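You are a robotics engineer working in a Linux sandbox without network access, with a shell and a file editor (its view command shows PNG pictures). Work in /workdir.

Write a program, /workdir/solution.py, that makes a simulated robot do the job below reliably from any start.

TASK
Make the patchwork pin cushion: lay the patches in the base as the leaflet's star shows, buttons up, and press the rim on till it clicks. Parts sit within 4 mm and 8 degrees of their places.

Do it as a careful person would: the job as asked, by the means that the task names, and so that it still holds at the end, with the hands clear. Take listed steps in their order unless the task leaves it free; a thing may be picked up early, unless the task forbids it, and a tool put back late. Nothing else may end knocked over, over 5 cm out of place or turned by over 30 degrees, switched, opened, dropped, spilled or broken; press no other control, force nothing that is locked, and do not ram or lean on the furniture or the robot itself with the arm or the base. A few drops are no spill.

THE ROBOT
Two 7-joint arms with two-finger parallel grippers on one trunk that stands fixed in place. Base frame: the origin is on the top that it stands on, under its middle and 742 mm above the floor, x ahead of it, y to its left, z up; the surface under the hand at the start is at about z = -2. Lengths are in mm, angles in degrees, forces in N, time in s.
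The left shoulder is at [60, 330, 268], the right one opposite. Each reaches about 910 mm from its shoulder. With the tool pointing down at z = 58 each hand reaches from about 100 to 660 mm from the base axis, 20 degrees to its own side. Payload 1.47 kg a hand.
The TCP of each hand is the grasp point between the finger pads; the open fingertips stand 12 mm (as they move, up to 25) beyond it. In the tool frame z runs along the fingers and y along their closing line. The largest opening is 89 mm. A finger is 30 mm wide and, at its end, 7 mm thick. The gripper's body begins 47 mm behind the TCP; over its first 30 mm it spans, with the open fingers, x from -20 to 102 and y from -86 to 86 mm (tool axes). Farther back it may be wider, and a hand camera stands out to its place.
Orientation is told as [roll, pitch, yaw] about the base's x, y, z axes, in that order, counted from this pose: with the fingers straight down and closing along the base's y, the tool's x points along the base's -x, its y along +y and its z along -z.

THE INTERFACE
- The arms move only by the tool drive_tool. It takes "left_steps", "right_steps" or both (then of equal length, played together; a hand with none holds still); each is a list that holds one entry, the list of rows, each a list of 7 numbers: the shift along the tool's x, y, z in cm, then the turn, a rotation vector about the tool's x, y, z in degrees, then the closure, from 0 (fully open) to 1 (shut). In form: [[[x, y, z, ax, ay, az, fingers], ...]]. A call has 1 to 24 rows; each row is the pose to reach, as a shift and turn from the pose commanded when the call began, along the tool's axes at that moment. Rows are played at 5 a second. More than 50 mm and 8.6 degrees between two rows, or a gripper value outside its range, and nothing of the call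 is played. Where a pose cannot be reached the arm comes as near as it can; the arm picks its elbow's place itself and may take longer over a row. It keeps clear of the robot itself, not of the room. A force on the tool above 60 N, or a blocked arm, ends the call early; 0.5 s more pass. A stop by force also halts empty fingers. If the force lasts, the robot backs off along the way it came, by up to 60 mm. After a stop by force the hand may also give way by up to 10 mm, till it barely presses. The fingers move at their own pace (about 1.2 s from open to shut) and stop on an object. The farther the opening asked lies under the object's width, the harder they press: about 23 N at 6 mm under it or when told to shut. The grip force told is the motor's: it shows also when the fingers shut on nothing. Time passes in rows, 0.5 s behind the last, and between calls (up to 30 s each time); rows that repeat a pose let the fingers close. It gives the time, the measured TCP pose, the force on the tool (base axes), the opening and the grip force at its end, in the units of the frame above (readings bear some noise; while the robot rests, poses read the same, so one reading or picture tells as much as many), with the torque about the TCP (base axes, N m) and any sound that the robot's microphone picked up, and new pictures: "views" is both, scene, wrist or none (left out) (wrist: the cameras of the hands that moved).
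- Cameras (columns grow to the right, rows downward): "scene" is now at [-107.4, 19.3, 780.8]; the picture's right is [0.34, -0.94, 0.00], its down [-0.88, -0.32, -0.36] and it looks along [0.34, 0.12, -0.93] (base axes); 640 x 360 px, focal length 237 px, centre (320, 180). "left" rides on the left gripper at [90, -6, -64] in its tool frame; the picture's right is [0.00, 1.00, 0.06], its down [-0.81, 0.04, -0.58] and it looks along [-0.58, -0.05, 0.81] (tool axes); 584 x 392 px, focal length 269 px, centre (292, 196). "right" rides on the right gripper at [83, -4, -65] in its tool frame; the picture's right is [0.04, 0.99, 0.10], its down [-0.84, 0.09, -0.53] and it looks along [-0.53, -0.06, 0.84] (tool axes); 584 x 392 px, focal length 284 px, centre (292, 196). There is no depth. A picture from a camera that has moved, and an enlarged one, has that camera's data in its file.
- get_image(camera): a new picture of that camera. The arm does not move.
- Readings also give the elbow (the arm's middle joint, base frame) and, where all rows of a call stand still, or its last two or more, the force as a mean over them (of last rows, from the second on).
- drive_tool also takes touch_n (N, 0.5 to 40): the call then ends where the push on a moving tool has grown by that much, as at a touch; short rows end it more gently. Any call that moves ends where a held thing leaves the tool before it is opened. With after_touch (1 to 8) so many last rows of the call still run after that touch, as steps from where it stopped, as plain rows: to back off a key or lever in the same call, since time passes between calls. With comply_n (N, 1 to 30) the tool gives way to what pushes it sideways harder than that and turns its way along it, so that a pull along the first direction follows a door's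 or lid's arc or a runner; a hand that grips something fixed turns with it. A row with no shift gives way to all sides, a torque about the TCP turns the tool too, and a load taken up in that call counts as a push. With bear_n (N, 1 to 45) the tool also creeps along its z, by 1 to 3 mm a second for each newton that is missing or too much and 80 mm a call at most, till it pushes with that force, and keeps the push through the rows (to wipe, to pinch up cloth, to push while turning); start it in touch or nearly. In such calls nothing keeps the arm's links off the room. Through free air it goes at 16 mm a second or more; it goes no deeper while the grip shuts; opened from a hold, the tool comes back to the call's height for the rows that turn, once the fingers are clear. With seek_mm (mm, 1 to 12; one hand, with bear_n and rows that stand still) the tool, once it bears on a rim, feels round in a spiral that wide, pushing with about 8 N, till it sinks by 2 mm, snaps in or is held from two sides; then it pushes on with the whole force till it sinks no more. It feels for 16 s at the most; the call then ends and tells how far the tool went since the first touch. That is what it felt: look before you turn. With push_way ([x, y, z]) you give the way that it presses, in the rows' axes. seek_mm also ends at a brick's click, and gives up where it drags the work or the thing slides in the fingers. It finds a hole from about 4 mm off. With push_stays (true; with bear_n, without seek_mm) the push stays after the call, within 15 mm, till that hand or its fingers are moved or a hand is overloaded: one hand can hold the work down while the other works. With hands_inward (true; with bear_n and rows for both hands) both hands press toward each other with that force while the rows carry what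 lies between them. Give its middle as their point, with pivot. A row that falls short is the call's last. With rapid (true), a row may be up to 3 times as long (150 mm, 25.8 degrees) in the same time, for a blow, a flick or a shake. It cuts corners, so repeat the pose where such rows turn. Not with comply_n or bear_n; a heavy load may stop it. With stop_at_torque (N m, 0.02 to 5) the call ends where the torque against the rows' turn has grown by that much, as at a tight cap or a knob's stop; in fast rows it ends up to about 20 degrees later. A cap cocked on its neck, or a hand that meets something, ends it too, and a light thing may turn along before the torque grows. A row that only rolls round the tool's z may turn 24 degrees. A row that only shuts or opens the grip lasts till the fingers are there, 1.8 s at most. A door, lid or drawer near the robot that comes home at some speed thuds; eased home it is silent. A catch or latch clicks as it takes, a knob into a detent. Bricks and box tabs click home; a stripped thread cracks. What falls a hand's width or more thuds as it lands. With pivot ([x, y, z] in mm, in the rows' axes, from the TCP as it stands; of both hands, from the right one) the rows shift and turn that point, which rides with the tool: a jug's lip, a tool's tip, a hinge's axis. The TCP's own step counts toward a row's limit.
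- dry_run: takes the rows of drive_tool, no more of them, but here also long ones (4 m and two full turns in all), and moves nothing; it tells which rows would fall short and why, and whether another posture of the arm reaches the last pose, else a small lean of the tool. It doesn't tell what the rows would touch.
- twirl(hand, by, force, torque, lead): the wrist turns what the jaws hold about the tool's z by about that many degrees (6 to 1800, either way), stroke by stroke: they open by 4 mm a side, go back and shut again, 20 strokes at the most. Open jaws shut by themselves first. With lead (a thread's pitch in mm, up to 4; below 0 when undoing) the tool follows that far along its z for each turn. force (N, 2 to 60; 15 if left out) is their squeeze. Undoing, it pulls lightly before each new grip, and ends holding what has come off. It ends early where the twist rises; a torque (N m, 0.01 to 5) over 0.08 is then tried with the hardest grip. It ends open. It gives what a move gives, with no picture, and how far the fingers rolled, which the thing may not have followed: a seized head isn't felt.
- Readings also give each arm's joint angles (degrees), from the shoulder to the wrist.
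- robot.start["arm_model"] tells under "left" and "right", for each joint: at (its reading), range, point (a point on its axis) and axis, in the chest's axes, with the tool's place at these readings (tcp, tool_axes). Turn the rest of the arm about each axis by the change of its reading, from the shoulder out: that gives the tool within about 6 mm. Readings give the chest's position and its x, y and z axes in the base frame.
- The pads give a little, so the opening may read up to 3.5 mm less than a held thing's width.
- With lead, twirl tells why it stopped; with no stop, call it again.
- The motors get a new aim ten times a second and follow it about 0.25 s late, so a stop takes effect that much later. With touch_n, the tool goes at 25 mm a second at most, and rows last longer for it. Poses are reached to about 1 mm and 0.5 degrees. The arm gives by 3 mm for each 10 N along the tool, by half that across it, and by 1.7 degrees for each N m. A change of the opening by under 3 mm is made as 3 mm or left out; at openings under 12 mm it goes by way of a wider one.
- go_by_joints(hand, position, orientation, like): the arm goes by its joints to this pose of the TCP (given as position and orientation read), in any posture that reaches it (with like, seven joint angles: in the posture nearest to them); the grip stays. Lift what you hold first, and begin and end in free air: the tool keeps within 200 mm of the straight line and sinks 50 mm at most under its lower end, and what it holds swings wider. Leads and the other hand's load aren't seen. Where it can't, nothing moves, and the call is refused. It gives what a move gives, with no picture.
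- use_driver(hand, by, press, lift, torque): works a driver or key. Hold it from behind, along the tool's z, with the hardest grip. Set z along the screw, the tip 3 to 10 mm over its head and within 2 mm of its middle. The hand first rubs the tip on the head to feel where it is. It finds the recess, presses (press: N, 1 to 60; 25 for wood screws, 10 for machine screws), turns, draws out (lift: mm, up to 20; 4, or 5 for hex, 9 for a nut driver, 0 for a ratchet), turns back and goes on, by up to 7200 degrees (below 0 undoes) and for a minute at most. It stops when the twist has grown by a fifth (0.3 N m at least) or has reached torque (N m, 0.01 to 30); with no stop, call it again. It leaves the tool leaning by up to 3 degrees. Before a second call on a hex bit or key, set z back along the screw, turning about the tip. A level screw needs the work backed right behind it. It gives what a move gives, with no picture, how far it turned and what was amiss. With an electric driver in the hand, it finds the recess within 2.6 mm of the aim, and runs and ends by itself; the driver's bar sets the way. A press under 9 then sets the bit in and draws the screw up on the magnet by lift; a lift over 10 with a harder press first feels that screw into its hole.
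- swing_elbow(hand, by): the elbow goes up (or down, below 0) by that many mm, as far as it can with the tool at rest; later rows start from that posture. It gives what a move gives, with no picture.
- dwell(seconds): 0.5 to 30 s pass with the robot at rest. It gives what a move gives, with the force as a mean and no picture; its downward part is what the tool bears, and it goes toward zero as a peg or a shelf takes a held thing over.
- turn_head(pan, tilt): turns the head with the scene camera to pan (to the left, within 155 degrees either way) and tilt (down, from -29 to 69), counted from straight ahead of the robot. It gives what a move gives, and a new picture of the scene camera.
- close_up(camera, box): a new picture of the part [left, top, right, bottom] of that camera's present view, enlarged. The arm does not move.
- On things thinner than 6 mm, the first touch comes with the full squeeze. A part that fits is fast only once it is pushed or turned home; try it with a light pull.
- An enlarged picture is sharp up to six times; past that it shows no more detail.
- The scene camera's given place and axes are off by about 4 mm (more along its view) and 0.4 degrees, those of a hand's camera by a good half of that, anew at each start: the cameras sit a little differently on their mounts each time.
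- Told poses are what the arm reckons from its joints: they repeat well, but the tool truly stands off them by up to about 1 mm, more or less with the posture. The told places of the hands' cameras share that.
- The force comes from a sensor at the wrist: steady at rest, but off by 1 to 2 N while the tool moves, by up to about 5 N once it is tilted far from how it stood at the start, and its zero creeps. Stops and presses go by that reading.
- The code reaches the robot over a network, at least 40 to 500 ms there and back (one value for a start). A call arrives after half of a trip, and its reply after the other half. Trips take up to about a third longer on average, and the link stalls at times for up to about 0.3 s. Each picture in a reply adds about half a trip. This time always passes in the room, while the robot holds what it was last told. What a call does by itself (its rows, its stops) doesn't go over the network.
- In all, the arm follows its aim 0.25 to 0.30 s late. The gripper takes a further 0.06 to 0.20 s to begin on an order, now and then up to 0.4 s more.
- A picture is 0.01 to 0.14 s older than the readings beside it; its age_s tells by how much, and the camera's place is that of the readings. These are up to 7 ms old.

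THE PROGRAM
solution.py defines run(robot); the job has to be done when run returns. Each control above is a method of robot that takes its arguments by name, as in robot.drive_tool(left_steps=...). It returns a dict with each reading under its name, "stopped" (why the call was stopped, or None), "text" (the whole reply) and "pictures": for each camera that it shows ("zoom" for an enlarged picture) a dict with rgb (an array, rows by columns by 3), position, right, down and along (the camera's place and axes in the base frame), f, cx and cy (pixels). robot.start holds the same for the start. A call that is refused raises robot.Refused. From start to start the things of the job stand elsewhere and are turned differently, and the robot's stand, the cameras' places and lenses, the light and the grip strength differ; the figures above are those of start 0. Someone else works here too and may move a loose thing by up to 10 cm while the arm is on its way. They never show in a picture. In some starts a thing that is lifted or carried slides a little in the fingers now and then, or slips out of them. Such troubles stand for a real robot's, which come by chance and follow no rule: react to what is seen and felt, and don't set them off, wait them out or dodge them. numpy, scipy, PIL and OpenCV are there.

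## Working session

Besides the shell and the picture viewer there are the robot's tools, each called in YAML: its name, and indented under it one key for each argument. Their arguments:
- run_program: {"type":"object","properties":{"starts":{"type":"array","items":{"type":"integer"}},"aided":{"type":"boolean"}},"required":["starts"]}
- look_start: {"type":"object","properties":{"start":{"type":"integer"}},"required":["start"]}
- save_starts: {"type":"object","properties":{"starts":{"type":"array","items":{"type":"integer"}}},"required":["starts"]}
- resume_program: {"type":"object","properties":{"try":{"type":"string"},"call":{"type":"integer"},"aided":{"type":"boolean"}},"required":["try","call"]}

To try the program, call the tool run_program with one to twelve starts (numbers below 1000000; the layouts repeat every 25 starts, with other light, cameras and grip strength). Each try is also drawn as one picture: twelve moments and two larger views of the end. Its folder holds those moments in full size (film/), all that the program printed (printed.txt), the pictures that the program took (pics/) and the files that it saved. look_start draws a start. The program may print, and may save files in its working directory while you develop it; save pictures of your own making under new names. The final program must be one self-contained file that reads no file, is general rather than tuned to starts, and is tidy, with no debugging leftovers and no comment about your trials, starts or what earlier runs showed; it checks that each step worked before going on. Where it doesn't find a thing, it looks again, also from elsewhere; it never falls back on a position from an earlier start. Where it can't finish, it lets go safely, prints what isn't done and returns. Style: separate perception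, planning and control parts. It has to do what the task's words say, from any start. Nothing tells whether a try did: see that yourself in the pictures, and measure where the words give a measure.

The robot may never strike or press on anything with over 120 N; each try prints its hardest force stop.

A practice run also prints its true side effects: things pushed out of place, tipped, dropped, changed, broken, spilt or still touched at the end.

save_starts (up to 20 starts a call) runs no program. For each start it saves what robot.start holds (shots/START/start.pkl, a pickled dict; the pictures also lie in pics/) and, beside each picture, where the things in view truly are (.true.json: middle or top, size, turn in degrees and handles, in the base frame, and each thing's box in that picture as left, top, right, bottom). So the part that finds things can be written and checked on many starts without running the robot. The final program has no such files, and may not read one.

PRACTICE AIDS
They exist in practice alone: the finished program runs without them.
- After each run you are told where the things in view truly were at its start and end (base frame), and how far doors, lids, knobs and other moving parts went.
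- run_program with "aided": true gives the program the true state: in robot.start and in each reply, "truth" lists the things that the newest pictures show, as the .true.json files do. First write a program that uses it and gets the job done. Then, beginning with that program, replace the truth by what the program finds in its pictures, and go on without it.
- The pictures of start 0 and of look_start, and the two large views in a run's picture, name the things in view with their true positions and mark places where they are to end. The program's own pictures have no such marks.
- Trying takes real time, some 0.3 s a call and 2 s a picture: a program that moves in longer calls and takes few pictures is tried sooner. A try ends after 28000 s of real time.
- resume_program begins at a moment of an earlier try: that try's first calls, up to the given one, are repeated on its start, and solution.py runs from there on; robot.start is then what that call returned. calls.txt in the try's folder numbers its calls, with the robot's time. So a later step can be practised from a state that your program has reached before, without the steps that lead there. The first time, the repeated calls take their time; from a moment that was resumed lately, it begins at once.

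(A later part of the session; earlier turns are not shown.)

```bash
cd /workdir && cat src/30_scene.py src/40_kin.py src/42_room.py
```

```text
WORK_RADIUS = 640.0  # all work lies this near the base


class Scene:
    """What is known of the table, and where parts that are not known are likeliest to be."""

    def __init__(self):
        self.table = -3.0  # the top's height, good to a centimetre till a hand has measured it
        self.leaflet = None
        self.overview = None
        self.base = None   # the base's pose as a hand last measured it
        self.refuted = []  # sightings that a close look did not bear out
        self.parts = []
        self.spots = level_grid(*TABLE, 30.0, 15.0)
        self.chances = np.ones(self.spots.shape[:2])

    def all(self, kind):
        return [part for part in self.parts if part.kind == kind]

    def first(self, kind):
        return next(iter(self.all(kind)), None)

    def loose(self, kind):
        return [part for part in self.all(kind) if part.place is None]

    def laid(self):
        return [part for part in self.parts if part.place is not None]

    def missing(self):
        return [kind for kind, count in KIT.items() if len(self.all(kind)) < count]

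    def free_places(self, kind):
        return [place for place in PLACES[kind] if all(part.place is not place for part in self.parts)]

    def fixtures(self):
        leaflet = [] if self.leaflet is None else Part("leaflet", self.leaflet).bulk()
        return [*POST, *(solid.grown(6.0) for solid in leaflet)]

    def legible(self, view):
        """Which of the spots a view shows well enough to find a patch there."""
        steep = apart(self.spots, view.camera.p) < 1.8 * (view.camera.p[2] - self.table)
        return view.shows(self.spots) & steep

    def take_in(self, view):
        """Adds the missing parts that a view shows; the surest sightings of each kind are kept."""
        legible = self.legible(view)
        if not legible.any():
            return
        found = find_parts(view, KIT, self.table + BOARD / 2, self.spots[legible])
        for part in found:
            part.score -= 0.08 * sum(overlap(part, other) for other in self.refuted)
        found = [part for part in found if part.score > LIKELY]
        self.chances[ndimage.binary_erosion(legible, np.ones((3, 3)))] *= 0.03
        kept, base = [], self.first("base")
        for part in distinct(self.parts + found):
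            near = base is None or apart(part.pose.p, base.pose.p) < WORK_RADIUS
            if near and sum(other.kind == part.kind for other in kept) < KIT[part.kind]:
                kept.append(part)
        self.parts = kept

    def lose(self, part, way=()):
        """Forgets a part; it is likely near its last place or near the points of a way."""
        self.parts.remove(part)
        nearest = np.min([apart(self.spots, point) for point in (part.pose.p, *way)], axis=0)
        self.chances += 3.0 * np.exp(-0.5 * (nearest / 90.0) ** 2)

    def next_spot(self):
        """Where to look next for missing parts: the chances are best near the known ones."""
        nearest = np.min([apart(self.spots, part.pose.p) for part in self.parts], axis=0)
        odds = ndimage.gaussian_filter(self.chances * np.exp(-nearest / 120.0), 1.5, mode="constant")
        spot = self.spots[np.unravel_index(odds.argmax(), odds.shape)]
        self.chances[apart(self.spots, spot) < 70.0] *= 0.2
        return spot

    def move_base(self, pose):
        """Takes a new measure of the base, and with it of all that lies in it."""
        base = self.first("base")
        pose = base.shape.alike(pose, self.base or pose)
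        for part in self.laid():
            part.pose = pose @ self.base.inverse() @ part.pose
        base.pose, base.score = pose, CERTAIN
        self.base, self.table = pose, pose.p[2] - BOARD

    def measure_laid(self, view, part):
        """Measures a part in the cushion, and tells whether it is seen to lie flat there."""
        others = [other for other in self.laid() if other is not part]
        view = view.behind(other.bulk()[1] for other in others)
        level = Pose.flat(at_height(part.pose.p, (self.base @ part.place.home).p[2]), part.pose.yaw)
        fit = fit_plainly(view, LAID[part.kind], level, (5, 5, 0, 0, 0, 8), (3, 3, 7, 15, 15, 3))
        TRACE('laid', part.kind, fit, self.base.into(fit.pose.p) - part.place.home.p, wrap(fit.pose.yaw - self.base.yaw - part.place.home.yaw, part.shape.period), colour_share(view, part.kind, fit.pose))
        part.pose = fit.pose
        return (fit.score > 0.3 and fit.pose.tilt < 8.0 and fit.pose.p[2] - level.p[2] < 4.5
                and colour_share(view, part.kind, fit.pose) > 0.4)

    def resting_spots(self):
        """Bare, plain spots near the base, where a patch can be put down for a new grip."""
        rated = []
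        for offset in np.concatenate([circle(radius, 24) for radius in (160.0, 200.0, 250.0)]):
            spot = at_height(self.base.p[:2] + offset, self.table + BOARD)
            disc = spot + at_height(np.concatenate([circle(r, 16) for r in (12.0, 32.0, 52.0)]), 0.0)
            crowded = any(apart(spot, part.pose.p) < 90.0 for part in self.parts)
            if self.overview.shows(disc).all() and not crowded:
                colours = self.overview.sample(self.overview.project(disc))
                usual = np.median(colours, axis=0)
                rated.append((length(colours - usual).max() / length(usual), spot))
        return [spot for _, spot in sorted(rated, key=lambda entry: entry[0])[:8]]


# ---------------------------------------------------------------------------------------------
# Planning
# ---------------------------------------------------------------------------------------------

class Kinematics:
    """One arm's chain, taken from the robot's own arm model, and its bulk as spheres."""

    FLANGE = np.diag([-1.0, -1.0, 1.0])
    # Link (0 is the fixed foot, 7 the tool), middle in that link's frame, radius.
    SPHERES = (
        (0, (0, 0, -250), 64), (0, (0, 0, -190), 52), (0, (0, 0, -130), 52),
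        (1, (0, 0, -70), 54), (1, (0, -12, 0), 58), (1, (0, 40, 0), 54), (2, (0, 78, 0), 54),
        (2, (0, 88, 60), 46), (2, (0, 84, 125), 50), (2, (0, 40, 125), 54), (2, (0, 0, 145), 54),
        (3, (0, 0, 205), 50), (3, (30, 0, 255), 54), (3, (52, 0, 293), 52),
        (4, (0, -38, 0), 48), (4, (0, -75, 0), 48), (4, (-35, -84, 50), 42),
        (4, (-72, -76, 105), 46), (4, (-77, -38, 110), 46),
        (4, (-77, 0, 130), 46), (4, (-77, 0, 185), 44),
        (5, (0, 0, -115), 44), (5, (0, -35, -65), 40), (5, (0, -48, 0), 44),
        (6, (0, 5, 0), 45), (6, (-45, 0, -10), 48), (6, (-76, 0, -20), 48),
        (6, (-76, 0, 40), 44), (6, (-76, 0, 85), 44),
        (7, (0, 0, -125), 48), (7, (0, 25, -90), 40), (7, (0, -25, -90), 40),
        (7, (55, 0, -115), 32), (7, (80, 22, -75), 30), (7, (80, -22, -75), 30),
        (7, (0, 32, -45), 26), (7, (0, -32, -45), 26), (7, (0, 0, -5), 34),
    )

    def __init__(self, model, chest):
        points, axes = [], []
        unwound = Pose(np.zeros(3), np.eye(3))
        for point, axis, reading in zip(model["point"], model["axis"], model["at"]):
            points.append(unwound.out(point))
            axes.append(unwound.R @ axis)
            back = from_rotvec(-reading * unit(np.array(axis)))
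            unwound = unwound @ Pose(point - back @ point, back)
        self.signs = np.sign(np.sum(axes, axis=1))
        self.range = np.array(model["range"], float)
        self.shoulder = points[0] + chest
        self.upper = points[3] - points[0]
        self.fore = points[4] - points[3]
        self.hand = unwound.out(model["tcp"]) - points[4]
        self.links, middles, self.radii = (np.array(c) for c in zip(*self.SPHERES))
        self.middles = middles * [1, self.signs[0], 1]  # the two arms mirror each other

    def frames(self, joints):
        """Origins (n, 8, 3) and axes (n, 8, 3, 3) of all links for n postures."""
        angles = np.atleast_2d(joints) * self.signs
        axes = [np.broadcast_to(np.eye(3), (len(angles), 3, 3))]
        for i in range(7):
            axes.append(axes[-1] @ turn(1 if i % 2 else 2, angles[:, i]))
        axes[7] = axes[7] @ self.FLANGE
        shoulder = np.broadcast_to(self.shoulder, (len(angles), 3))
        elbow = shoulder + axes[3] @ self.upper
        wrist = elbow + axes[4] @ self.fore
        tcp = wrist + axes[6] @ self.hand
        return np.stack([shoulder] * 4 + [elbow, wrist, wrist, tcp], 1), np.stack(axes, 1)

    def tool(self, joints):
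        origins, axes = self.frames(joints)
        return Pose(origins[0, 7], axes[0, 7])

    def spheres(self, joints):
        """Middles (n, spheres, 3) of the arm's spheres for n postures."""
        origins, axes = self.frames(joints)
        return origins[:, self.links] + np.einsum("nkij,kj->nki", axes[:, self.links], self.middles)

    def postures(self, pose, step=2.0, spare=3.0):
        """A sample (n, 7) of all postures that reach a tool pose inside the joints' ranges."""
        flange = pose.R @ self.FLANGE
        seen = flange.T @ (self.shoulder - pose.p)
        q7 = wrap(np.arange(-180.0, 180.0, step) - heading(seen))
        back = turn(2, q7) @ seen + self.hand
        upper, fore = length(self.upper), length(self.fore)
        cosine = (length(back) ** 2 - upper ** 2 - fore ** 2) / (2 * upper * fore)
        straight = np.arctan2(self.upper[0], self.upper[2]) - np.arctan2(self.fore[0], self.fore[2])
        q4 = np.degrees(straight + np.arccos(np.clip(cosine, -1, 1)))
        behind = -(turn(1, -q4) @ self.upper) - self.fore
        sine = -back[:, 1] / behind[:, 0]
        good = (np.abs(cosine) < 0.995) & (np.abs(sine) < 1)
        q5 = np.degrees(np.arcsin(sine[good]))
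        q5 = np.concatenate([q5, 180.0 - q5])
        q4, q7, back, behind = (np.concatenate([v[good]] * 2) for v in (q4, q7, back, behind))
        q6 = np.degrees(np.arctan2(behind[:, 0] * np.cos(np.radians(q5)), behind[:, 2])
                        - np.arctan2(back[:, 0], back[:, 2]))
        m = flange @ turn(2, -q7) @ turn(1, -q6) @ turn(2, -q5) @ turn(1, -q4)
        q1 = np.degrees(np.arctan2(m[:, 1, 2], m[:, 0, 2]))
        q2 = np.degrees(np.arccos(np.clip(m[:, 2, 2], -1, 1)))
        q3 = np.degrees(np.arctan2(m[:, 2, 1], -m[:, 2, 0]))
        found = np.concatenate([np.stack([q1, q2, q3, q4, q5, q6, q7], 1),
                                np.stack([q1 + 180, -q2, q3 + 180, q4, q5, q6, q7], 1)])
        found = wrap(found * self.signs)
        inside = (found > self.range[:, 0] + spare) & (found < self.range[:, 1] - spare)
        return found[inside.all(axis=1)]


LEAFLET = (Block(Pose(np.array([0.0, -19.0, 134.0]), turn(0, -30.3)), (210, 3, 151)),
           Block(Pose(np.array([0.0, 45.0, 95.0]), turn(0, 16.7)), (126, 15, 100)))


class Room:
    """The free space of one arm: it keeps off the table's things, the other arm and itself."""

    def __init__(self, kinematics, scene, other_arm, load=np.zeros((0, 3))):
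        self.kinematics, self.load = kinematics, load
        self.table, self.base = scene.table, scene.first("base")
        self.bodies = [other_arm, HEAD, *POST]
        if scene.leaflet is not None:
            self.bodies += [replace(block, pose=scene.leaflet @ block.pose) for block in LEAFLET]
        links = np.concatenate([kinematics.links, np.full(len(load), 8)])
        self.radii = np.concatenate([kinematics.radii, np.zeros(len(load))])
        self.margins = np.select([links == 0, links <= 2], [-np.inf, 12.0], 24.0)
        self.hand = links >= 7
        self.fingers = np.arange(len(links)) >= len(kinematics.links) - 3
        self.heights = np.select([links <= 2, links <= 6], [-np.inf, 75.0], 50.0)
        near, far = links[:, None], links[None]
        self.pairs = np.nonzero((near <= 2) & (far >= 5) | (near <= 4) & (far >= 7))

    def spare(self, postures, working=False):
        """The room left in each posture; at work, fingers and load may go down to the table."""
        origins, axes = self.kinematics.frames(postures)
        spheres = np.concatenate([self.kinematics.spheres(postures),
                                  origins[:, 7:] + self.load @ axes[:, 7].swapaxes(1, 2)], axis=1)
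        gaps = np.min([body.distance(spheres) for body in self.bodies], axis=0)
        gaps -= np.where(working & self.hand, 14.0, self.margins)
        height = spheres[..., 2] - self.table - np.where(working & self.fingers, -np.inf, self.heights)
        inside = WORK_RADIUS - apart(spheres, self.base.pose.p) if self.base else -np.inf
        aloft = np.minimum(height - 220.0, 680.0 - apart(spheres, self.kinematics.shoulder))
        gaps = np.minimum(np.minimum(gaps, height), np.maximum(inside, aloft)) - self.radii
        a, b = self.pairs
        own = length(spheres[:, a] - spheres[:, b]) - self.radii[a] - self.radii[b] - 12.0
        return np.minimum(gaps.min(axis=1), own.min(axis=1))

    def strain(self, postures):
        """How awkward postures are: twisted, stretched or near a joint's end."""
        low, high = self.kinematics.range.T
        to_end = np.minimum(postures - low, high - postures)
        return (0.25 * np.abs(postures[:, 2]) + 0.2 * np.abs(postures[:, 4])
                + 4.0 * np.maximum(18.0 - to_end, 0.0).sum(axis=1)
                + 4.0 * np.maximum(58.0 - postures[:, 3], 0.0)
                + 0.5 * np.maximum(15.0 - postures[:, 5], 0.0))

    def ways_in(self, high, low):
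        """The postures at the pose `high` that can go straight on to `low`, and their costs."""
        above, below = self.kinematics.postures(high), self.kinematics.postures(low)
        if not len(above) or not len(below):
            return np.zeros((0, 7)), np.zeros(0)
        leeway = np.array([20.0, 50.0, 25.0, 70.0, 30.0, 50.0, 30.0])
        change = cdist(above / leeway, below / leeway)
        below = below[change.argmin(axis=1)]
        cost = np.maximum(self.strain(above), self.strain(below)) + 1e3 * (change.min(axis=1) > 1.3)
        best = np.argsort(cost)[:120:2]
        above, below, cost = above[best], below[best], cost[best]
        spare = np.minimum(self.spare(above, working=True), self.spare(below, working=True))
        good = (spare > 0.0) & (cost < 1e3)
        return above[good], (cost + 3.0 * np.maximum(25.0 - spare, 0.0))[good]


JOINT_WEIGHTS = np.array([1.0, 1.0, 0.8, 0.8, 0.5, 0.5, 0.3])


def travel(starts, goals):
    """The effort (starts, goals) of going from each posture to each other."""
    return cdist(np.atleast_2d(starts) * JOINT_WEIGHTS, np.atleast_2d(goals) * JOINT_WEIGHTS)


class Router:
    """Finds a chain of straight joint moves between two postures."""

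    def __init__(self, room, start, goal):
        self.room, self.start, self.goal = room, start, goal
        self.least = min(0.0, room.spare(np.array([start, goal])).min() - 1.0)
        self.random = np.random.default_rng(0)

    def sweep(self, a, b):
        return np.linspace(a, b, int(travel(a, b)[0, 0] / 2.0) + 3)

    def trace(self, a, b):
        return self.room.kinematics.frames(self.sweep(a, b))[0][:, 7]

    def passable(self, a, b):
        return self.room.spare(self.sweep(a, b)).min() > self.least

    def effort(self, path):
        """Short ways and low ways are best: what slips should not fall far."""
        traces = [self.trace(a, b) for a, b in zip(path, path[1:])]
        return (sum(travel(a, b)[0, 0] for a, b in zip(path, path[1:]))
                + sum(length(np.diff(t, axis=0) * [0.2, 0.2, 0.6]).sum() for t in traces))

    def detour(self):
        """A way over a single posture between, if there is one."""
        spreads = np.repeat([3.0, 8.0, 20.0, 40.0], 60)[:, None]
        vias = (self.start + self.goal) / 2 + spreads * self.random.normal(size=(len(spreads), 7))
        vias = self.within_range(vias)
        paths = [[self.start, via, self.goal] for via in vias[self.room.spare(vias) > 0.0]]
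        return next((path for path in sorted(paths, key=self.effort)
                     if self.passable(*path[:2]) and self.passable(*path[1:])), None)

    def within_range(self, postures):
        return np.clip(postures, *(self.room.kinematics.range + [6.0, -6.0]).T)

    def explore(self):
        """Grows random trees from both ends till they see each other."""
        trees = [[[self.start]], [[self.goal]]]
        for attempt in range(3000):
            own, other = trees[attempt % 2], trees[1 - attempt % 2]
            between = self.start + self.random.random() * (self.goal - self.start)
            aim = self.within_range(between + self.random.normal(0.0, 45.0, 7))
            branch = own[travel([path[-1] for path in own], aim).argmin()]
            step = (aim - branch[-1]) * min(1.0, 20.0 / travel(branch[-1], aim)[0, 0])
            if self.passable(branch[-1], branch[-1] + step):
                own.append(branch + [branch[-1] + step])
                back = other[travel([path[-1] for path in other], own[-1][-1]).argmin()]
                if self.passable(own[-1][-1], back[-1]):
                    return (own[-1] + back[::-1])[::1 if attempt % 2 == 0 else -1]
        return None

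    def tighten(self, path):
        for _ in range(40 * (len(path) - 1)):
            i = self.random.integers(1, len(path) - 1)
            before, via, after = path[i - 1:i + 2]
            if len(path) > 3 and self.passable(before, after):
                del path[i]
                continue
            pull = self.random.random() * ((before + after) / 2 - via)
            moved = self.within_range(via + pull * self.random.integers(0, 2, 7)
                                      + self.random.normal(0.0, 2.0, 7))
            if (self.effort([before, moved, after]) < self.effort([before, via, after])
                    and self.passable(before, moved) and self.passable(moved, after)):
                path[i] = moved
        return path

    def hops(self, a, b):
        """Splits a move till the tool keeps near the straight line in each part."""
        trace = self.trace(a, b)
        bow = length(trace - np.linspace(trace[0], trace[-1], len(trace))).max()
        if bow < 130.0 and trace[:, 2].min() > min(trace[0, 2], trace[-1, 2]) - 30.0:
            return [b]
        return self.hops(a, (a + b) / 2) + self.hops((a + b) / 2, b)

    def route(self):
        """The postures to go through, or None."""
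        path = [self.start, self.goal]
        if not self.passable(*path):
            path = self.detour() or self.explore()
            if path is None:
                return None
            path = self.tighten(path)
        return [hop for a, b in zip(path, path[1:]) for hop in self.hops(a, b)]
```

```bash
cd /workdir && cat src/44_plan.py src/50_arm.py
```

```text
LIFT = 68.0    # how far over its resting place a part is looked at and carried
TIP_GAP = 1.2  # between gripping fingers and the top of the patch


def parked(joints, shoulder=25.0):
    """The posture in which an arm waits, upright and turned outwards."""
    return np.array([shoulder, 0.0, max(-90.0 - shoulder, -165.0), 100.0, 0.0, 80.0,
                     np.clip(joints[6], -90.0, 90.0)])


@dataclass(frozen=True, eq=False)
class Grip:
    """A way to hold a part: the tool's pose in the part's frame."""
    tool: Pose
    cost: float
    exact: bool  # whether the part can go straight into the cushion when it is held like this

    def approach(self, pose):
        """The tool's pose before it moves in on a part that lies at this pose."""
        return (pose @ self.tool).backed(LIFT / max(-self.tool.R[2, 2], 0.55))


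def button_grips(shape):
    """Grips on the button; when the tool leans, the fingers' lower corners take it."""
    grips = []
    for pitch, yaw in itertools.product((0, -12, 15, 30, 42, 52, 62), range(-180, 180, 15)):
        corner = [-FINGER_HALF * np.clip(pitch / 42.0, -1.0, 1.0), 0.0, FINGER_TIP]
        tool = Pose.tool(np.zeros(3), yaw + 180.0, pitch)
        lowest = tool.out([[x, 0.0, FINGER_TIP] for x in (-FINGER_HALF, FINGER_HALF)])[:, 2].min()
        tool = tool.moved(at_height(-tool.out(corner), PATCH_TOP + TIP_GAP - lowest))
        # Beside a triangle the fingers have room only when they close along its long side.
        fits = shape is SQUARE or abs(wrap(yaw, 180.0)) <= 15
        awry = 0.0 if shape is SQUARE else 1.0 * min(abs(wrap(yaw, 180.0)), 15) + 50.0 * (abs(yaw) > 90)
        grips.append(Grip(tool, 2.5 * abs(pitch) + 30.0 * (pitch < 0) + awry, fits and pitch <= 30))
    return grips


def rim_grips():
    """Grips across a bar, at the stretch where no button will stand near it."""
    return [Grip(Pose.flat(np.zeros(3), side) @ Pose.tool((-21.0, BAR_MIDDLE, RIM_TOP + FINGER_TIP - 8.0), yaw),
                 0.0 if yaw else 40.0, True)
            for side in (0, 90, 180, 270) for yaw in (0, 180)]


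@dataclass(frozen=True, eq=False)
class Visit:
    """A hand, pose and posture for the station of this index."""
    hand: str
    pose: Pose
    posture: np.ndarray
    index: int
    cost: float


@dataclass(frozen=True, eq=False)
class Transfer:
    """How a part is to be moved: picked from where, held how, and to which poses."""
    pick: Visit
    grip: Grip
    targets: list
    cost: float


class Planner:
    """Chooses hands, grips, postures and ways for the scene as it is known."""

    def __init__(self, kinematics, scene):
        self.kinematics, self.scene = kinematics, scene

    def room(self, hand, joints, load=np.zeros((0, 3)), alone=False):
        """The room of one arm; `alone` reckons with the other arm parked."""
        other = HANDS[1 - HANDS.index(hand)]
        arm = self.kinematics[other]
        posture = parked(joints[other]) if alone else joints[other]
        return Room(self.kinematics[hand], self.scene, Balls(arm.spheres(posture)[0], arm.radii), load)

    def visits(self, joints, stations, hands=HANDS, load=np.zeros((0, 3))):
        """The visits to those stations (high pose, low pose, cost) that are in reach, best first."""
        found = []
        for hand in hands:
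            room = self.room(hand, joints, load, alone=True)
            for index, (high, low, extra) in enumerate(stations):
                postures, costs = room.ways_in(high, low)
                if len(postures):
                    costs = costs + extra + 0.3 * travel(joints[hand], postures)[0]
                    found.append(Visit(hand, high, postures[costs.argmin()], index, costs.min()))
        return sorted(found, key=lambda visit: visit.cost)

    def deliveries(self, hand, joints, shape, hold, targets):
        """Visits that bring a held part to any of the targets; hold is the tool in its frame."""
        stations = [(hover_pose(shape, target, hold), target @ hold, 0.0) for target in targets]
        return self.visits(joints, stations, [hand], load_points(shape, hold))

    def transfers(self, joints, part, targets, exact):
        """The best ways to move a part to one of the targets, or to its like by a turn."""
        grips = rim_grips() if part.kind == "rim" else button_grips(part.shape)
        grips = [grip for grip in grips if grip.exact or not exact]
        targets = [target.spun(yaw) for target in targets for yaw in np.arange(0, 360, part.shape.period)]
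        stations = [(grip.approach(part.pose), part.pose @ grip.tool, grip.cost) for grip in grips]
        found = []
        for pick in self.visits(joints, stations):
            if len(found) >= 4 and pick.cost + 30.0 > min(transfer.cost for transfer in found):
                break
            grip, then = grips[pick.index], {**joints, pick.hand: pick.posture}
            for end in self.deliveries(pick.hand, then, part.shape, grip.tool, targets)[:1]:
                swing = max(0.0, travel(pick.posture, end.posture)[0, 0] - 110.0)
                found.append(Transfer(pick, grip, targets, pick.cost + end.cost + 2.0 * swing))
        return sorted(found, key=lambda transfer: transfer.cost)

    def looks(self, joints, point, distance, first_yaw=0.0):
        """Visits from which a hand's camera has a clear view of a point."""
        bodies = self.scene.fixtures() + [Balls(arm.spheres(joints[hand])[0, :5], arm.radii[:5])
                                          for hand, arm in self.kinematics.items()]
        around = point + at_height(circle(40.0, 6), 0.0)
        stations = []
        for pitch, yaw in itertools.product((20.0, 45.0), np.arange(0.0, 360.0, 30.0) + first_yaw):
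            tool = Pose.tool(point, yaw, pitch)
            tool = tool.moved(-tool.R @ (HAND_CAMERA + distance * CLEAR_SIGHT))
            covered = hidden(around, tool.out(HAND_CAMERA), bodies).sum()
            stations.append((tool, tool, pitch + 60.0 * covered))
        return self.visits(joints, stations)

    def descents(self, joints, point, height, yaws):
        """Visits from which the fingertips can come straight down on a point."""
        tools = [Pose.tool(point + FINGER_TIP * UP, yaw) for yaw in yaws]
        return self.visits(joints, [(tool.raised(height), tool, 0.0) for tool in tools])

    def route(self, hand, joints, goal, load=np.zeros((0, 3))):
        return Router(self.room(hand, joints, load), joints[hand], goal).route()


def load_points(shape, hold):
    """A held part's lower outline in the tool's frame."""
    return hold.into(at_height(shape.plan[:24, 0], 0.0))


def hover_pose(shape, target, hold):
    """The tool's pose over a target; the rim is held aside, or it would hide the base's walls."""
    aside = 34.0 * np.sign(hold.out(HAND_CAMERA)) if shape is SHAPES["rim"] else np.zeros(3)
    return target @ hold.moved(at_height(aside, LIFT - 10.0))


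# ---------------------------------------------------------------------------------------------
# Control
# ---------------------------------------------------------------------------------------------

AJAR = 23.0  # the opening with which the fingers pass over a button
GRIP = 7.0   # asked for, it squeezes any of the parts firmly
RAKE = 16.0  # the opening at which the two fingertips span a square


class Setback(Exception):
    """A step did not work; it may be tried again."""


class Link:
    """The robot, its latest readings, and whether it has heard a click."""

    def __init__(self, robot):
        self.robot, self.readings, self.clicked = robot, dict(robot.start), False

    def call(self, control, **arguments):
        try:
            reply = getattr(self.robot, control)(**arguments)
        except self.robot.Refused as refusal:
            raise Setback(f"{control} was refused: {refusal}") from refusal
        self.readings.update(reply)
        self.clicked |= any(word in str(reply.get("heard")) for word in ("click", "snap"))
        return reply

    def close_up(self, camera, view, points):
        """An enlarged picture of some points; `view` is the camera's whole present view."""
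        zoom = View.of(self.call("close_up", camera=camera, box=view.box(points))["pictures"]["zoom"])
        return replace(zoom, blockers=view.blockers)


class Arm:
    """One arm with its gripper and camera."""

    def __init__(self, link, hand):
        self.link, self.hand = link, hand
        start = link.readings
        self.kinematics = Kinematics(start["arm_model"][hand], start["chest position"])
        self.aim, self.asked = self.pose, self.opening
        self.lens = View.of(start["pictures"][hand])
        self.mount = self.pose.inverse() @ self.lens.camera
        self.camera_error = None

    def reading(self, name):
        return np.array(self.link.readings[f"{self.hand}_{name}"], float)

    @property
    def pose(self):
        axes = Rotation.from_euler("xyz", self.reading("orientation"), degrees=True).as_matrix()
        return Pose(self.reading("position"), axes @ TOOL_DOWN)

    @property
    def joints(self):
        return self.reading("joint angles")

    @property
    def opening(self):
        return float(self.reading("opening"))

    def bulk(self, count=None):
        return Balls(self.kinematics.spheres(self.joints)[0, :count], self.kinematics.radii[:count] + 4.0)

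    def calibrate(self, view):
        """Finds the camera's true place from where it shows the fingers."""
        tool = self.pose
        fit = fit_edges(view, finger_shape(self.opening), tool, (9, 7, 9, 0, 0, 0), tool.R)
        if fit.score > 0.6:
            self.camera_error = tool.into(fit.pose.p)

    def look(self, points=None):
        """A picture from the hand's camera, enlarged on some points if any are given."""
        tool = self.pose
        if points is None:
            view = View.of(self.link.call("get_image", camera=self.hand)["pictures"][self.hand])
        else:
            view = self.link.close_up(self.hand, replace(self.lens, camera=tool @ self.mount), points)
        if self.camera_error is None:
            return view
        view = replace(view, camera=view.camera.moved(-tool.R @ self.camera_error))
        return view.behind([self.bulk(11), *finger_bulk(tool, self.opening)])

    def play(self, poses, **options):
        """Drives through poses, one to a row; gives the reason if the arm was stopped."""
        closure = float(np.clip(1.0 - self.asked / WIDEST, 0.0, 1.0))
        for first in range(0, len(poses), 24):
            steps = [self.aim.inverse() @ pose for pose in poses[first:first + 24]]
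            rows = [[*(step.p / 10).tolist(), *to_rotvec(step.R).tolist(), closure] for step in steps]
            stopped = self.link.call("drive_tool", **{f"{self.hand}_steps": [rows]}, **options)["stopped"]
            self.arrive(self.aim @ steps[-1], stopped)
            if stopped:
                return stopped
        return None

    def arrive(self, aim, stopped):
        """Rows count from the commanded pose, so that is kept as long as the arm follows it."""
        shift, swing = aim.gap(self.pose)
        self.aim = self.pose if stopped or shift > 2.0 or swing > 1.0 else aim

    def line(self, poses, step):
        rows = []
        for a, b in zip((self.aim, *poses), poses):
            shift, swing = a.gap(b)
            count = int(max(shift / step, swing / 5.0)) + 1
            rows += [a.towards(b, (i + 1) / count) for i in range(count)]
        return rows

    def move(self, *poses, step=14.0):
        """Straight moves through free air."""
        stopped = self.play(self.line(poses, step) + [poses[-1]])
        if stopped:
            raise Setback(stopped)

    def feel(self, pose, step=1.8, force=3.0):
        """Goes slowly towards a pose; tells whether something was touched on the way."""
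        return self.play(self.line((pose,), step), touch_n=force) is not None

    def bear(self, force):
        self.play([self.aim] * 9, bear_n=force)

    def set_opening(self, opening):
        if opening != self.asked:
            self.asked = opening
            self.play([self.aim])

    def follow(self, postures, goal):
        """Goes by the joints through postures, the last of which is at the pose `goal`."""
        poses = [self.kinematics.tool(posture) for posture in postures[:-1]] + [goal]
        for posture, pose in zip(postures, poses):
            angles = Rotation.from_matrix(pose.R @ TOOL_DOWN).as_euler("xyz", degrees=True)
            stopped = self.link.call("go_by_joints", hand=self.hand, position=pose.p.tolist(),
                                     orientation=angles.tolist(), like=posture.tolist())["stopped"]
            self.arrive(pose, stopped)
            if stopped:
                raise Setback(stopped)
```

```bash
cd /workdir && cat src/60_job.py src/70_run.py
```

```text
@dataclass(eq=False)
class Load:
    """A part in a hand; hold is the tool's pose in the part's frame."""
    arm: Arm
    part: Part
    hold: Pose

    @property
    def pose(self):
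        return self.arm.pose @ self.hold.inverse()

    @property
    def points(self):
        return load_points(self.part.shape, self.hold)


def surroundings(pose, radius):
    return pose.out(np.concatenate([at_height(circle(radius), z) for z in (0.0, BUTTON_TOP)]))


class Worker:
    """The robot's skills: getting about, looking, picking up, putting down and pressing."""

    def __init__(self, robot):
        self.link, self.scene, self.load = Link(robot), Scene(), None
        self.arms = {hand: Arm(self.link, hand) for hand in HANDS}
        self.planner = Planner({hand: arm.kinematics for hand, arm in self.arms.items()}, self.scene)
        self.busy = set(HANDS)
        self.random = np.random.default_rng(0)

    @property
    def joints(self):
        return {hand: arm.joints for hand, arm in self.arms.items()}

    def go(self, arm, posture, pose):
        points = self.load.points if self.load and self.load.arm is arm else np.zeros((0, 3))
        postures = self.planner.route(arm.hand, self.joints, posture, points)
        if postures is None:
            raise Setback(f"the {arm.hand} arm has no free way")
        arm.follow(postures, pose)

    def park(self, hands=HANDS):
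        """Till the leaflet is found the shoulders stay as they are: they swing below its top."""
        for arm in (self.arms[hand] for hand in hands if hand in self.busy):
            posture = parked(arm.joints, arm.joints[0] if self.scene.leaflet is None else 25.0)
            self.go(arm, posture, arm.kinematics.tool(posture))
            self.busy.discard(arm.hand)

    def visit(self, visits):
        """Makes the first of the visits that proves possible, and gives it."""
        trouble = Setback("the place is out of reach")
        for visit in visits[:5]:
            try:
                self.park([hand for hand in HANDS if hand != visit.hand])
                self.busy.add(visit.hand)
                self.go(self.arms[visit.hand], visit.posture, visit.pose)
                return visit
            except Setback as setback:
                TRACE('visit failed', setback, visit.posture)
                trouble = setback
                self.check_load()
        raise trouble

    def get_ready(self):
        for arm in self.arms.values():
            arm.calibrate(arm.lens)
            arm.asked = WIDEST if arm.camera_error is None else AJAR
            arm.move(arm.aim.raised(max(0.0, 345.0 - arm.aim.p[2])), step=25.0)
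        self.park(sorted(HANDS, key=lambda hand: -abs(self.arms[hand].pose.p[1])))
        for arm in self.arms.values():
            for _ in range(3):
                if arm.camera_error is None:
                    arm.move(arm.aim.spun(25.0))
                    arm.calibrate(arm.look())
            if arm.camera_error is None:
                arm.camera_error = np.zeros(3)
            arm.set_opening(AJAR)

    def survey(self):
        """Looks over the whole table with the head's camera, the arms out of its way."""
        scene = self.scene
        self.park()
        view = View.of(self.link.call("turn_head", pan=0.0, tilt=62.0)["pictures"]["scene"])
        view = view.behind(arm.bulk() for arm in self.arms.values())
        rough = find_leaflet(view, scene.table).pose
        zoom = self.link.close_up("scene", view, rough.out(1.15 * SHAPES["leaflet"].edges))
        scene.leaflet = fit_edges(zoom, SHAPES["leaflet"], rough, (15, 30, 8, 0, 0, 4), rough.R).pose
        scene.overview = view = view.behind(scene.fixtures())
        frames = find_parts(view, ("base", "rim"), scene.table + BOARD, scene.spots.reshape(-1, 3))
        areas = [surroundings(frame.pose, 170.0) for frame in frames[:3]]
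        areas += [at_height(list(itertools.product(xs, ys)), 10.0)
                  for xs in ((-130, 290), (190, 630), (530, 1040)) for ys in ((-620, 60), (-60, 620))]
        for area in areas:
            scene.take_in(self.link.close_up("scene", view, area))
        TRACE('survey', rough, scene.leaflet, scene.missing())

    def look_out(self):
        """Looks with a hand's camera where missing parts are likeliest."""
        spot = self.scene.next_spot()
        visits = self.planner.looks(self.joints, spot, self.random.uniform(260.0, 320.0),
                                    self.random.uniform(0.0, 30.0))
        if visits:
            arm = self.arms[self.visit(visits).hand]
            view = arm.look(surroundings(Pose.flat(spot, 0.0), 170.0))
            self.scene.take_in(self.obstructed(view, arm))
        TRACE('look_out', spot, len(visits), self.scene.missing())

    def obstructed(self, view, arm):
        others = [other.bulk() for other in self.arms.values() if other is not arm]
        return view.behind(self.scene.fixtures() + others)

    def search(self, kinds, looks):
        """Looks about till all parts of these kinds are known, or the looks are used up."""
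        for count in range(looks):
            if not set(kinds) & set(self.scene.missing()):
                return
            if self.scene.first("base") is None or count % 4 == 3:
                self.survey()
            else:
                self.look_out()

    def inspect(self, arm, part):
        """Measures a part from close by; if it is not there, it counts as lost."""
        area = surroundings(part.pose, part.shape.radius + 25.0)
        view = self.obstructed(arm.look(area), arm)
        found = [seen for seen in find_parts(view, [part.kind], part.pose.p[2], area, 0.4)
                 if apart(seen.pose.p, part.pose.p) < 40.0]
        fits = [fit_plainly(view, part.shape, seen.pose, (8, 8, 11, 0, 0, 4), (3, 3, 4, 12, 12, 3))
                for seen in found[:2]]
        fit = max(fits, key=lambda fit: fit.score, default=None)
        TRACE('inspect', part.kind, part.pose, [round(f.score,2) for f in found], fit)
        if fit is None or fit.score < 0.45:
            self.scene.lose(part)
            self.scene.refuted.append(part)
            raise Setback(f"{part.name} is not where it was seen")
        part.pose, part.score = part.shape.alike(fit.pose, part.pose), CERTAIN

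    def pick(self, part, transfers):
        """Picks a part up by one of the transfers, and gives that transfer."""
        visit = self.visit([transfer.pick for transfer in transfers])
        transfer = next(transfer for transfer in transfers if transfer.pick is visit)
        arm, grip, is_patch = self.arms[visit.hand], transfer.grip, part.kind in STAR
        arm.set_opening(AJAR if is_patch else BAR_WIDTH + 12.0)
        self.inspect(arm, part)
        above, at = grip.approach(part.pose), part.pose @ grip.tool
        shift, swing = above.gap(visit.pose)
        if shift > 22.0 or swing > 14.0:
            raise Setback(f"{part.name} lies otherwise than planned for")
        arm.move(above, at.backed(18.0 / -at.R[2, 2]))
        touched = arm.feel(at.backed(-6.0 / -at.R[2, 2]) if is_patch else at)
        rise = arm.pose.p[2] + TIP_GAP - at.p[2]
        TRACE('pick touch', touched, rise, 180-grip.tool.tilt)
        if touched != is_patch or abs(rise) > 5.0:
            arm.move(above)
            raise Setback(f"the fingers did not come down on {part.name} as they should")
        if is_patch:
            part.pose = part.pose.raised(rise)
            arm.move(at.raised(rise))
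        arm.set_opening(GRIP)
        hold = part.pose.inverse() @ arm.pose
        across = hold.R[:, 1]  # the fingers draw the part to their middle
        self.load = Load(arm, part, hold.moved(across * (across @ (grip.tool.p - hold.p))))
        TRACE('gripped', arm.opening, arm.reading('grip_force'))
        arm.play(arm.line((arm.aim.raised(12.0), above), 10.0))
        self.check_load()
        return transfer

    def check_load(self):
        """Raises a setback if the fingers no longer feel their load."""
        if self.load and self.load.arm.opening < GRIP + 2.0:
            self.lose_load()

    def lose_load(self):
        load, self.load = self.load, None
        load.arm.set_opening(AJAR)
        self.scene.lose(load.part, [load.pose.p])
        raise Setback(f"{load.part.name} slipped out of the fingers")

    def measure_load(self):
        """Finds how the held part sits in the fingers now."""
        load, tool = self.load, self.load.arm.pose
        view = load.arm.look(surroundings(load.pose, load.part.shape.radius + 8.0))
        self.check_load()
        level = turn(2, tool.yaw)
        if load.part.kind in STAR:
            fit = fit_plainly(view, HELD[load.part.kind], load.pose, (5, 1.5, 0, 0, 0, 6),
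                              (6, 1, 6, 2, 12, 4), level)
        else:
            fit = fit_edges(view, load.part.shape, load.pose, (6, 2, 10, 7, 4, 2), level)
        TRACE('load', fit, load.pose.inverse() @ fit.pose)
        if fit.score < 0.35:
            raise Setback(f"{load.part.name} is not seen clearly in the fingers")
        load.hold = fit.pose.inverse() @ tool

    def measure_base(self, arm, leeway):
        """Finds the base anew with a hand's camera, and gives the view."""
        base = self.scene.first("base")
        view = arm.look(base.pose.out(1.1 * base.shape.edges))
        held = [Part(self.load.part.kind, self.load.pose)] if self.load else []
        clear = view.behind(solid for part in self.scene.laid() + held for solid in part.bulk())
        fit = fit_edges(clear, base.shape, base.pose, (leeway, leeway, 0.6 * leeway, 0, 0, 0.2 * leeway))
        TRACE('base', fit, base.pose.inverse() @ fit.pose)
        if fit.score < 0.45:
            self.scene.lose(base)
            raise Setback("the base is not where it was seen")
        self.scene.move_base(fit.pose)
        return view

    def deliver(self, targets):
        """Carries the load till it hovers over one of the targets, and gives that one's index."""
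        load = self.load
        visit = self.visit(self.planner.deliveries(load.arm.hand, self.joints, load.part.shape,
                                                   load.hold, targets))
        self.check_load()
        return visit.index

    def lower(self, target, height, below=3.0):
        """Lowers the load onto a target from some height; gives how far above it it touched."""
        arm, hold = self.load.arm, self.load.hold
        arm.move((target @ hold).raised(height))
        arm.feel((target @ hold).raised(-below), step=1.5)
        self.check_load()
        TRACE('lower', target.inverse() @ self.load.pose, arm.reading('wrist_force'))
        return self.load.pose.p[2] - target.p[2]

    def slide(self, target):
        """Slides the load, which is down, level to a target."""
        arm = self.load.arm
        goal = target @ self.load.hold
        arm.move(Pose(at_height(goal.p, arm.aim.p[2] + 0.5), goal.R), step=2.0)
        TRACE('slid', target.inverse() @ self.load.pose, arm.reading('wrist_force'))

    def release(self):
        load, self.load = self.load, None
        load.part.pose = load.pose
        load.arm.set_opening(load.arm.opening + 9.0 if load.part.kind == "rim" else AJAR)
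        load.arm.move(load.arm.aim.raised(LIFT))

    def put_aside(self, targets):
        """Puts the load down on the board or the table."""
        target = targets[self.deliver(targets)]
        if not -BOARD - 4.0 < self.lower(target, 28.0, BOARD + 5.0) < 8.0:
            self.load.arm.move(self.load.arm.aim.raised(LIFT))
            raise Setback("a spot that looked bare is not")
        self.release()

    def spread(self):
        """Puts the fingertips into the star's middle and edges the red triangles outwards."""
        middle, base = np.array([0.0, 0.0, BASE_FLOOR + 7.5]), self.scene.base
        visit = self.visit(self.planner.descents(self.joints, base.out(middle), LIFT,
                                                 base.yaw + np.arange(0, 360, 90)))
        arm = self.arms[visit.hand]
        arm.set_opening(RAKE)
        self.measure_base(arm, 6.0)
        tool = self.scene.base @ base.inverse() @ visit.pose.raised(-LIFT)
        arm.move(tool.raised(24.0))
        if arm.feel(tool, step=2.2):
            raise Setback("something lies in the middle of the star")
        reach = MIDDLE_GAP - np.array([FINGER_HALF, arm.opening / 2 + FINGER_THICKNESS, 0.0])
        arm.move(tool)
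        for way in direction(np.array([0.0, 180.0, 90.0, 270.0])):
            arm.move(tool, tool.moved(tool.R @ (reach * way)), step=3.5)
            TRACE('spread', tool.into(arm.pose.p), arm.reading('wrist_force'))
        arm.move(tool, step=5.0)
        arm.move(tool.raised(LIFT))
        return arm

    def press(self, point, force):
        """Presses on a point with shut fingers; gives the height at which they touched."""
        visit = self.visit(self.planner.descents(self.joints, point, 40.0, range(0, 360, 30)))
        arm = self.arms[visit.hand]
        arm.set_opening(0.0)
        arm.move(visit.pose.raised(-24.0))
        touched = arm.feel(visit.pose.raised(-45.0), step=2.2)
        height = arm.pose.p[2] - SHUT_TIP
        if touched and abs(height - point[2]) < 4.0:
            arm.bear(force)
        TRACE('press', force, touched, height - point[2], arm.pose.p[2] - SHUT_TIP - point[2], arm.reading('wrist_force'), self.link.clicked)
        arm.move(arm.aim.raised(42.0))
        return height


class Job:
    """The leaflet's steps, each checked and tried again if need be."""

    def __init__(self, robot):
        self.worker = Worker(robot)
        self.scene, self.planner = self.worker.scene, self.worker.planner

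    def resting_poses(self, period):
        return [Pose.flat(spot, yaw) for spot in self.scene.resting_spots()
                for yaw in np.arange(0.0, period, 45.0)]

    def look_at_base(self):
        worker = self.worker
        middle = self.scene.first("base").pose.p + WALL_TOP * UP
        visit = worker.visit(self.planner.looks(worker.joints, middle, 250.0))
        return worker.measure_base(worker.arms[visit.hand], 25.0)

    def fetch(self, part, free):
        """Brings a part over one of the free places; gives that place and how it is turned there.

        A part that cannot be taken in a way fit for that is first moved to a handier spot.
        """
        worker, base = self.worker, self.scene.base
        homes = [base @ place.home for place in free]
        transfers = self.planner.transfers(worker.joints, part, homes, True)
        if not transfers and part.kind in STAR:
            spots = self.resting_poses(part.shape.period)
            transfers = self.planner.transfers(worker.joints, part, spots, False)
            worker.put_aside(worker.pick(part, transfers).targets)
            transfers = self.planner.transfers(worker.joints, part, homes, True)
        targets = worker.pick(part, transfers).targets
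        index = worker.deliver(targets)
        return free[index * len(free) // len(targets)], base.inverse() @ targets[index]

    def insert(self, place, home, height):
        """Lowers the hovering load into its place; where it catches, it is tried a little aside."""
        worker, scene, load = self.worker, self.scene, self.worker.load
        worker.measure_load()
        worker.measure_base(load.arm, 6.0)
        for aside in at_height([(0.0, 0.0), *circle(1.5, 6)[[0, 3, 1, 4, 2, 5]]], 0.0):
            entry = home.moved(place.entry + aside)
            over = (scene.base @ entry @ load.hold).raised(height)
            load.arm.move(over.raised(max(load.arm.aim.p[2] - over.p[2], 0.0)), over)
            worker.measure_load()
            if load.part.kind in STAR:
                worker.measure_base(load.arm, 2.0)
            if worker.lower(scene.base @ entry, height - 2.0) < 5.0:
                if place.snug.any():
                    worker.slide(scene.base @ home.moved(place.snug))
                return worker.release()
            load.arm.move(load.arm.aim.raised(5.0))
        raise Setback(f"{load.part.name} does not go into its place")

    def lay(self, kind):
        worker, scene = self.worker, self.scene
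        worker.search([kind], 8)
        if not scene.loose(kind):
            raise Setback(f"a {kind} part is nowhere to be seen")
        part = min(scene.loose(kind), key=lambda part: apart(part.pose.p, scene.base.p))
        place, home = self.fetch(part, scene.free_places(kind))
        arm = worker.load.arm
        self.insert(place, home, PATCH_TOP + 6.0)
        part.place = place
        view = worker.measure_base(arm, 3.0) if kind in STAR else arm.look()
        if not scene.measure_laid(view, part):
            TRACE('NOT FLAT')

    def open_middle(self):
        scene = self.scene
        arm = self.worker.spread()
        for part in scene.all("red"):
            part.pose = scene.base @ part.place.home
        view = self.worker.measure_base(arm, 3.0)
        for part in scene.all("red"):
            scene.measure_laid(view, part)

    def press_rim(self):
        self.worker.link.clicked = False
        for force in (20.0, 32.0, 45.0, 45.0):
            for side in (0.0, 180.0, 90.0, 270.0):
                self.worker.press(self.scene.base.spun(side).out((-8.0, 79.0, RIM_SEAT + RIM_TOP)), force)
            if self.worker.link.clicked:
                return
        raise Setback("the rim does not click")

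    def recover(self):
        worker = self.worker
        for hand in worker.busy:
            arm = worker.arms[hand]
            arm.move(arm.aim.raised(max(0.0, self.scene.table + 115.0 - arm.aim.p[2])))
        worker.check_load()
        if worker.load:
            worker.put_aside(self.resting_poses(360.0))
        if self.scene.first("base") is None:
            worker.search(["base"], 4)
            self.look_at_base()

    def attempt(self, step, *arguments):
        for count in range(4):
            try:
                if count:
                    self.recover()
                return step(*arguments)
            except Setback as setback:
                print(f"Trying again: {setback}")
                trouble = setback
        raise trouble

    def run(self):
        worker = self.worker
        worker.get_ready()
        worker.search(KIT, 4)
        self.look_at_base()
        for kind, its_places in STAR.items():
            if kind == "yellow":
                self.attempt(self.open_middle)
            for _ in its_places:
                self.attempt(self.lay, kind)
        view = self.look_at_base()
        for part in self.scene.laid():
            self.scene.measure_laid(view, part)
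        self.attempt(self.lay, "rim")
        self.press_rim()
        worker.visit(self.planner.looks(worker.joints, self.scene.base.p + WALL_TOP * UP, 250.0))
        for hand in worker.busy: worker.arms[hand].look(surroundings(self.scene.base, 140))
        worker.park()


def run(robot):
    try:
        Job(robot).run()
        print("done")
    except Setback as setback:
        print(f"Not done: {setback}")
```

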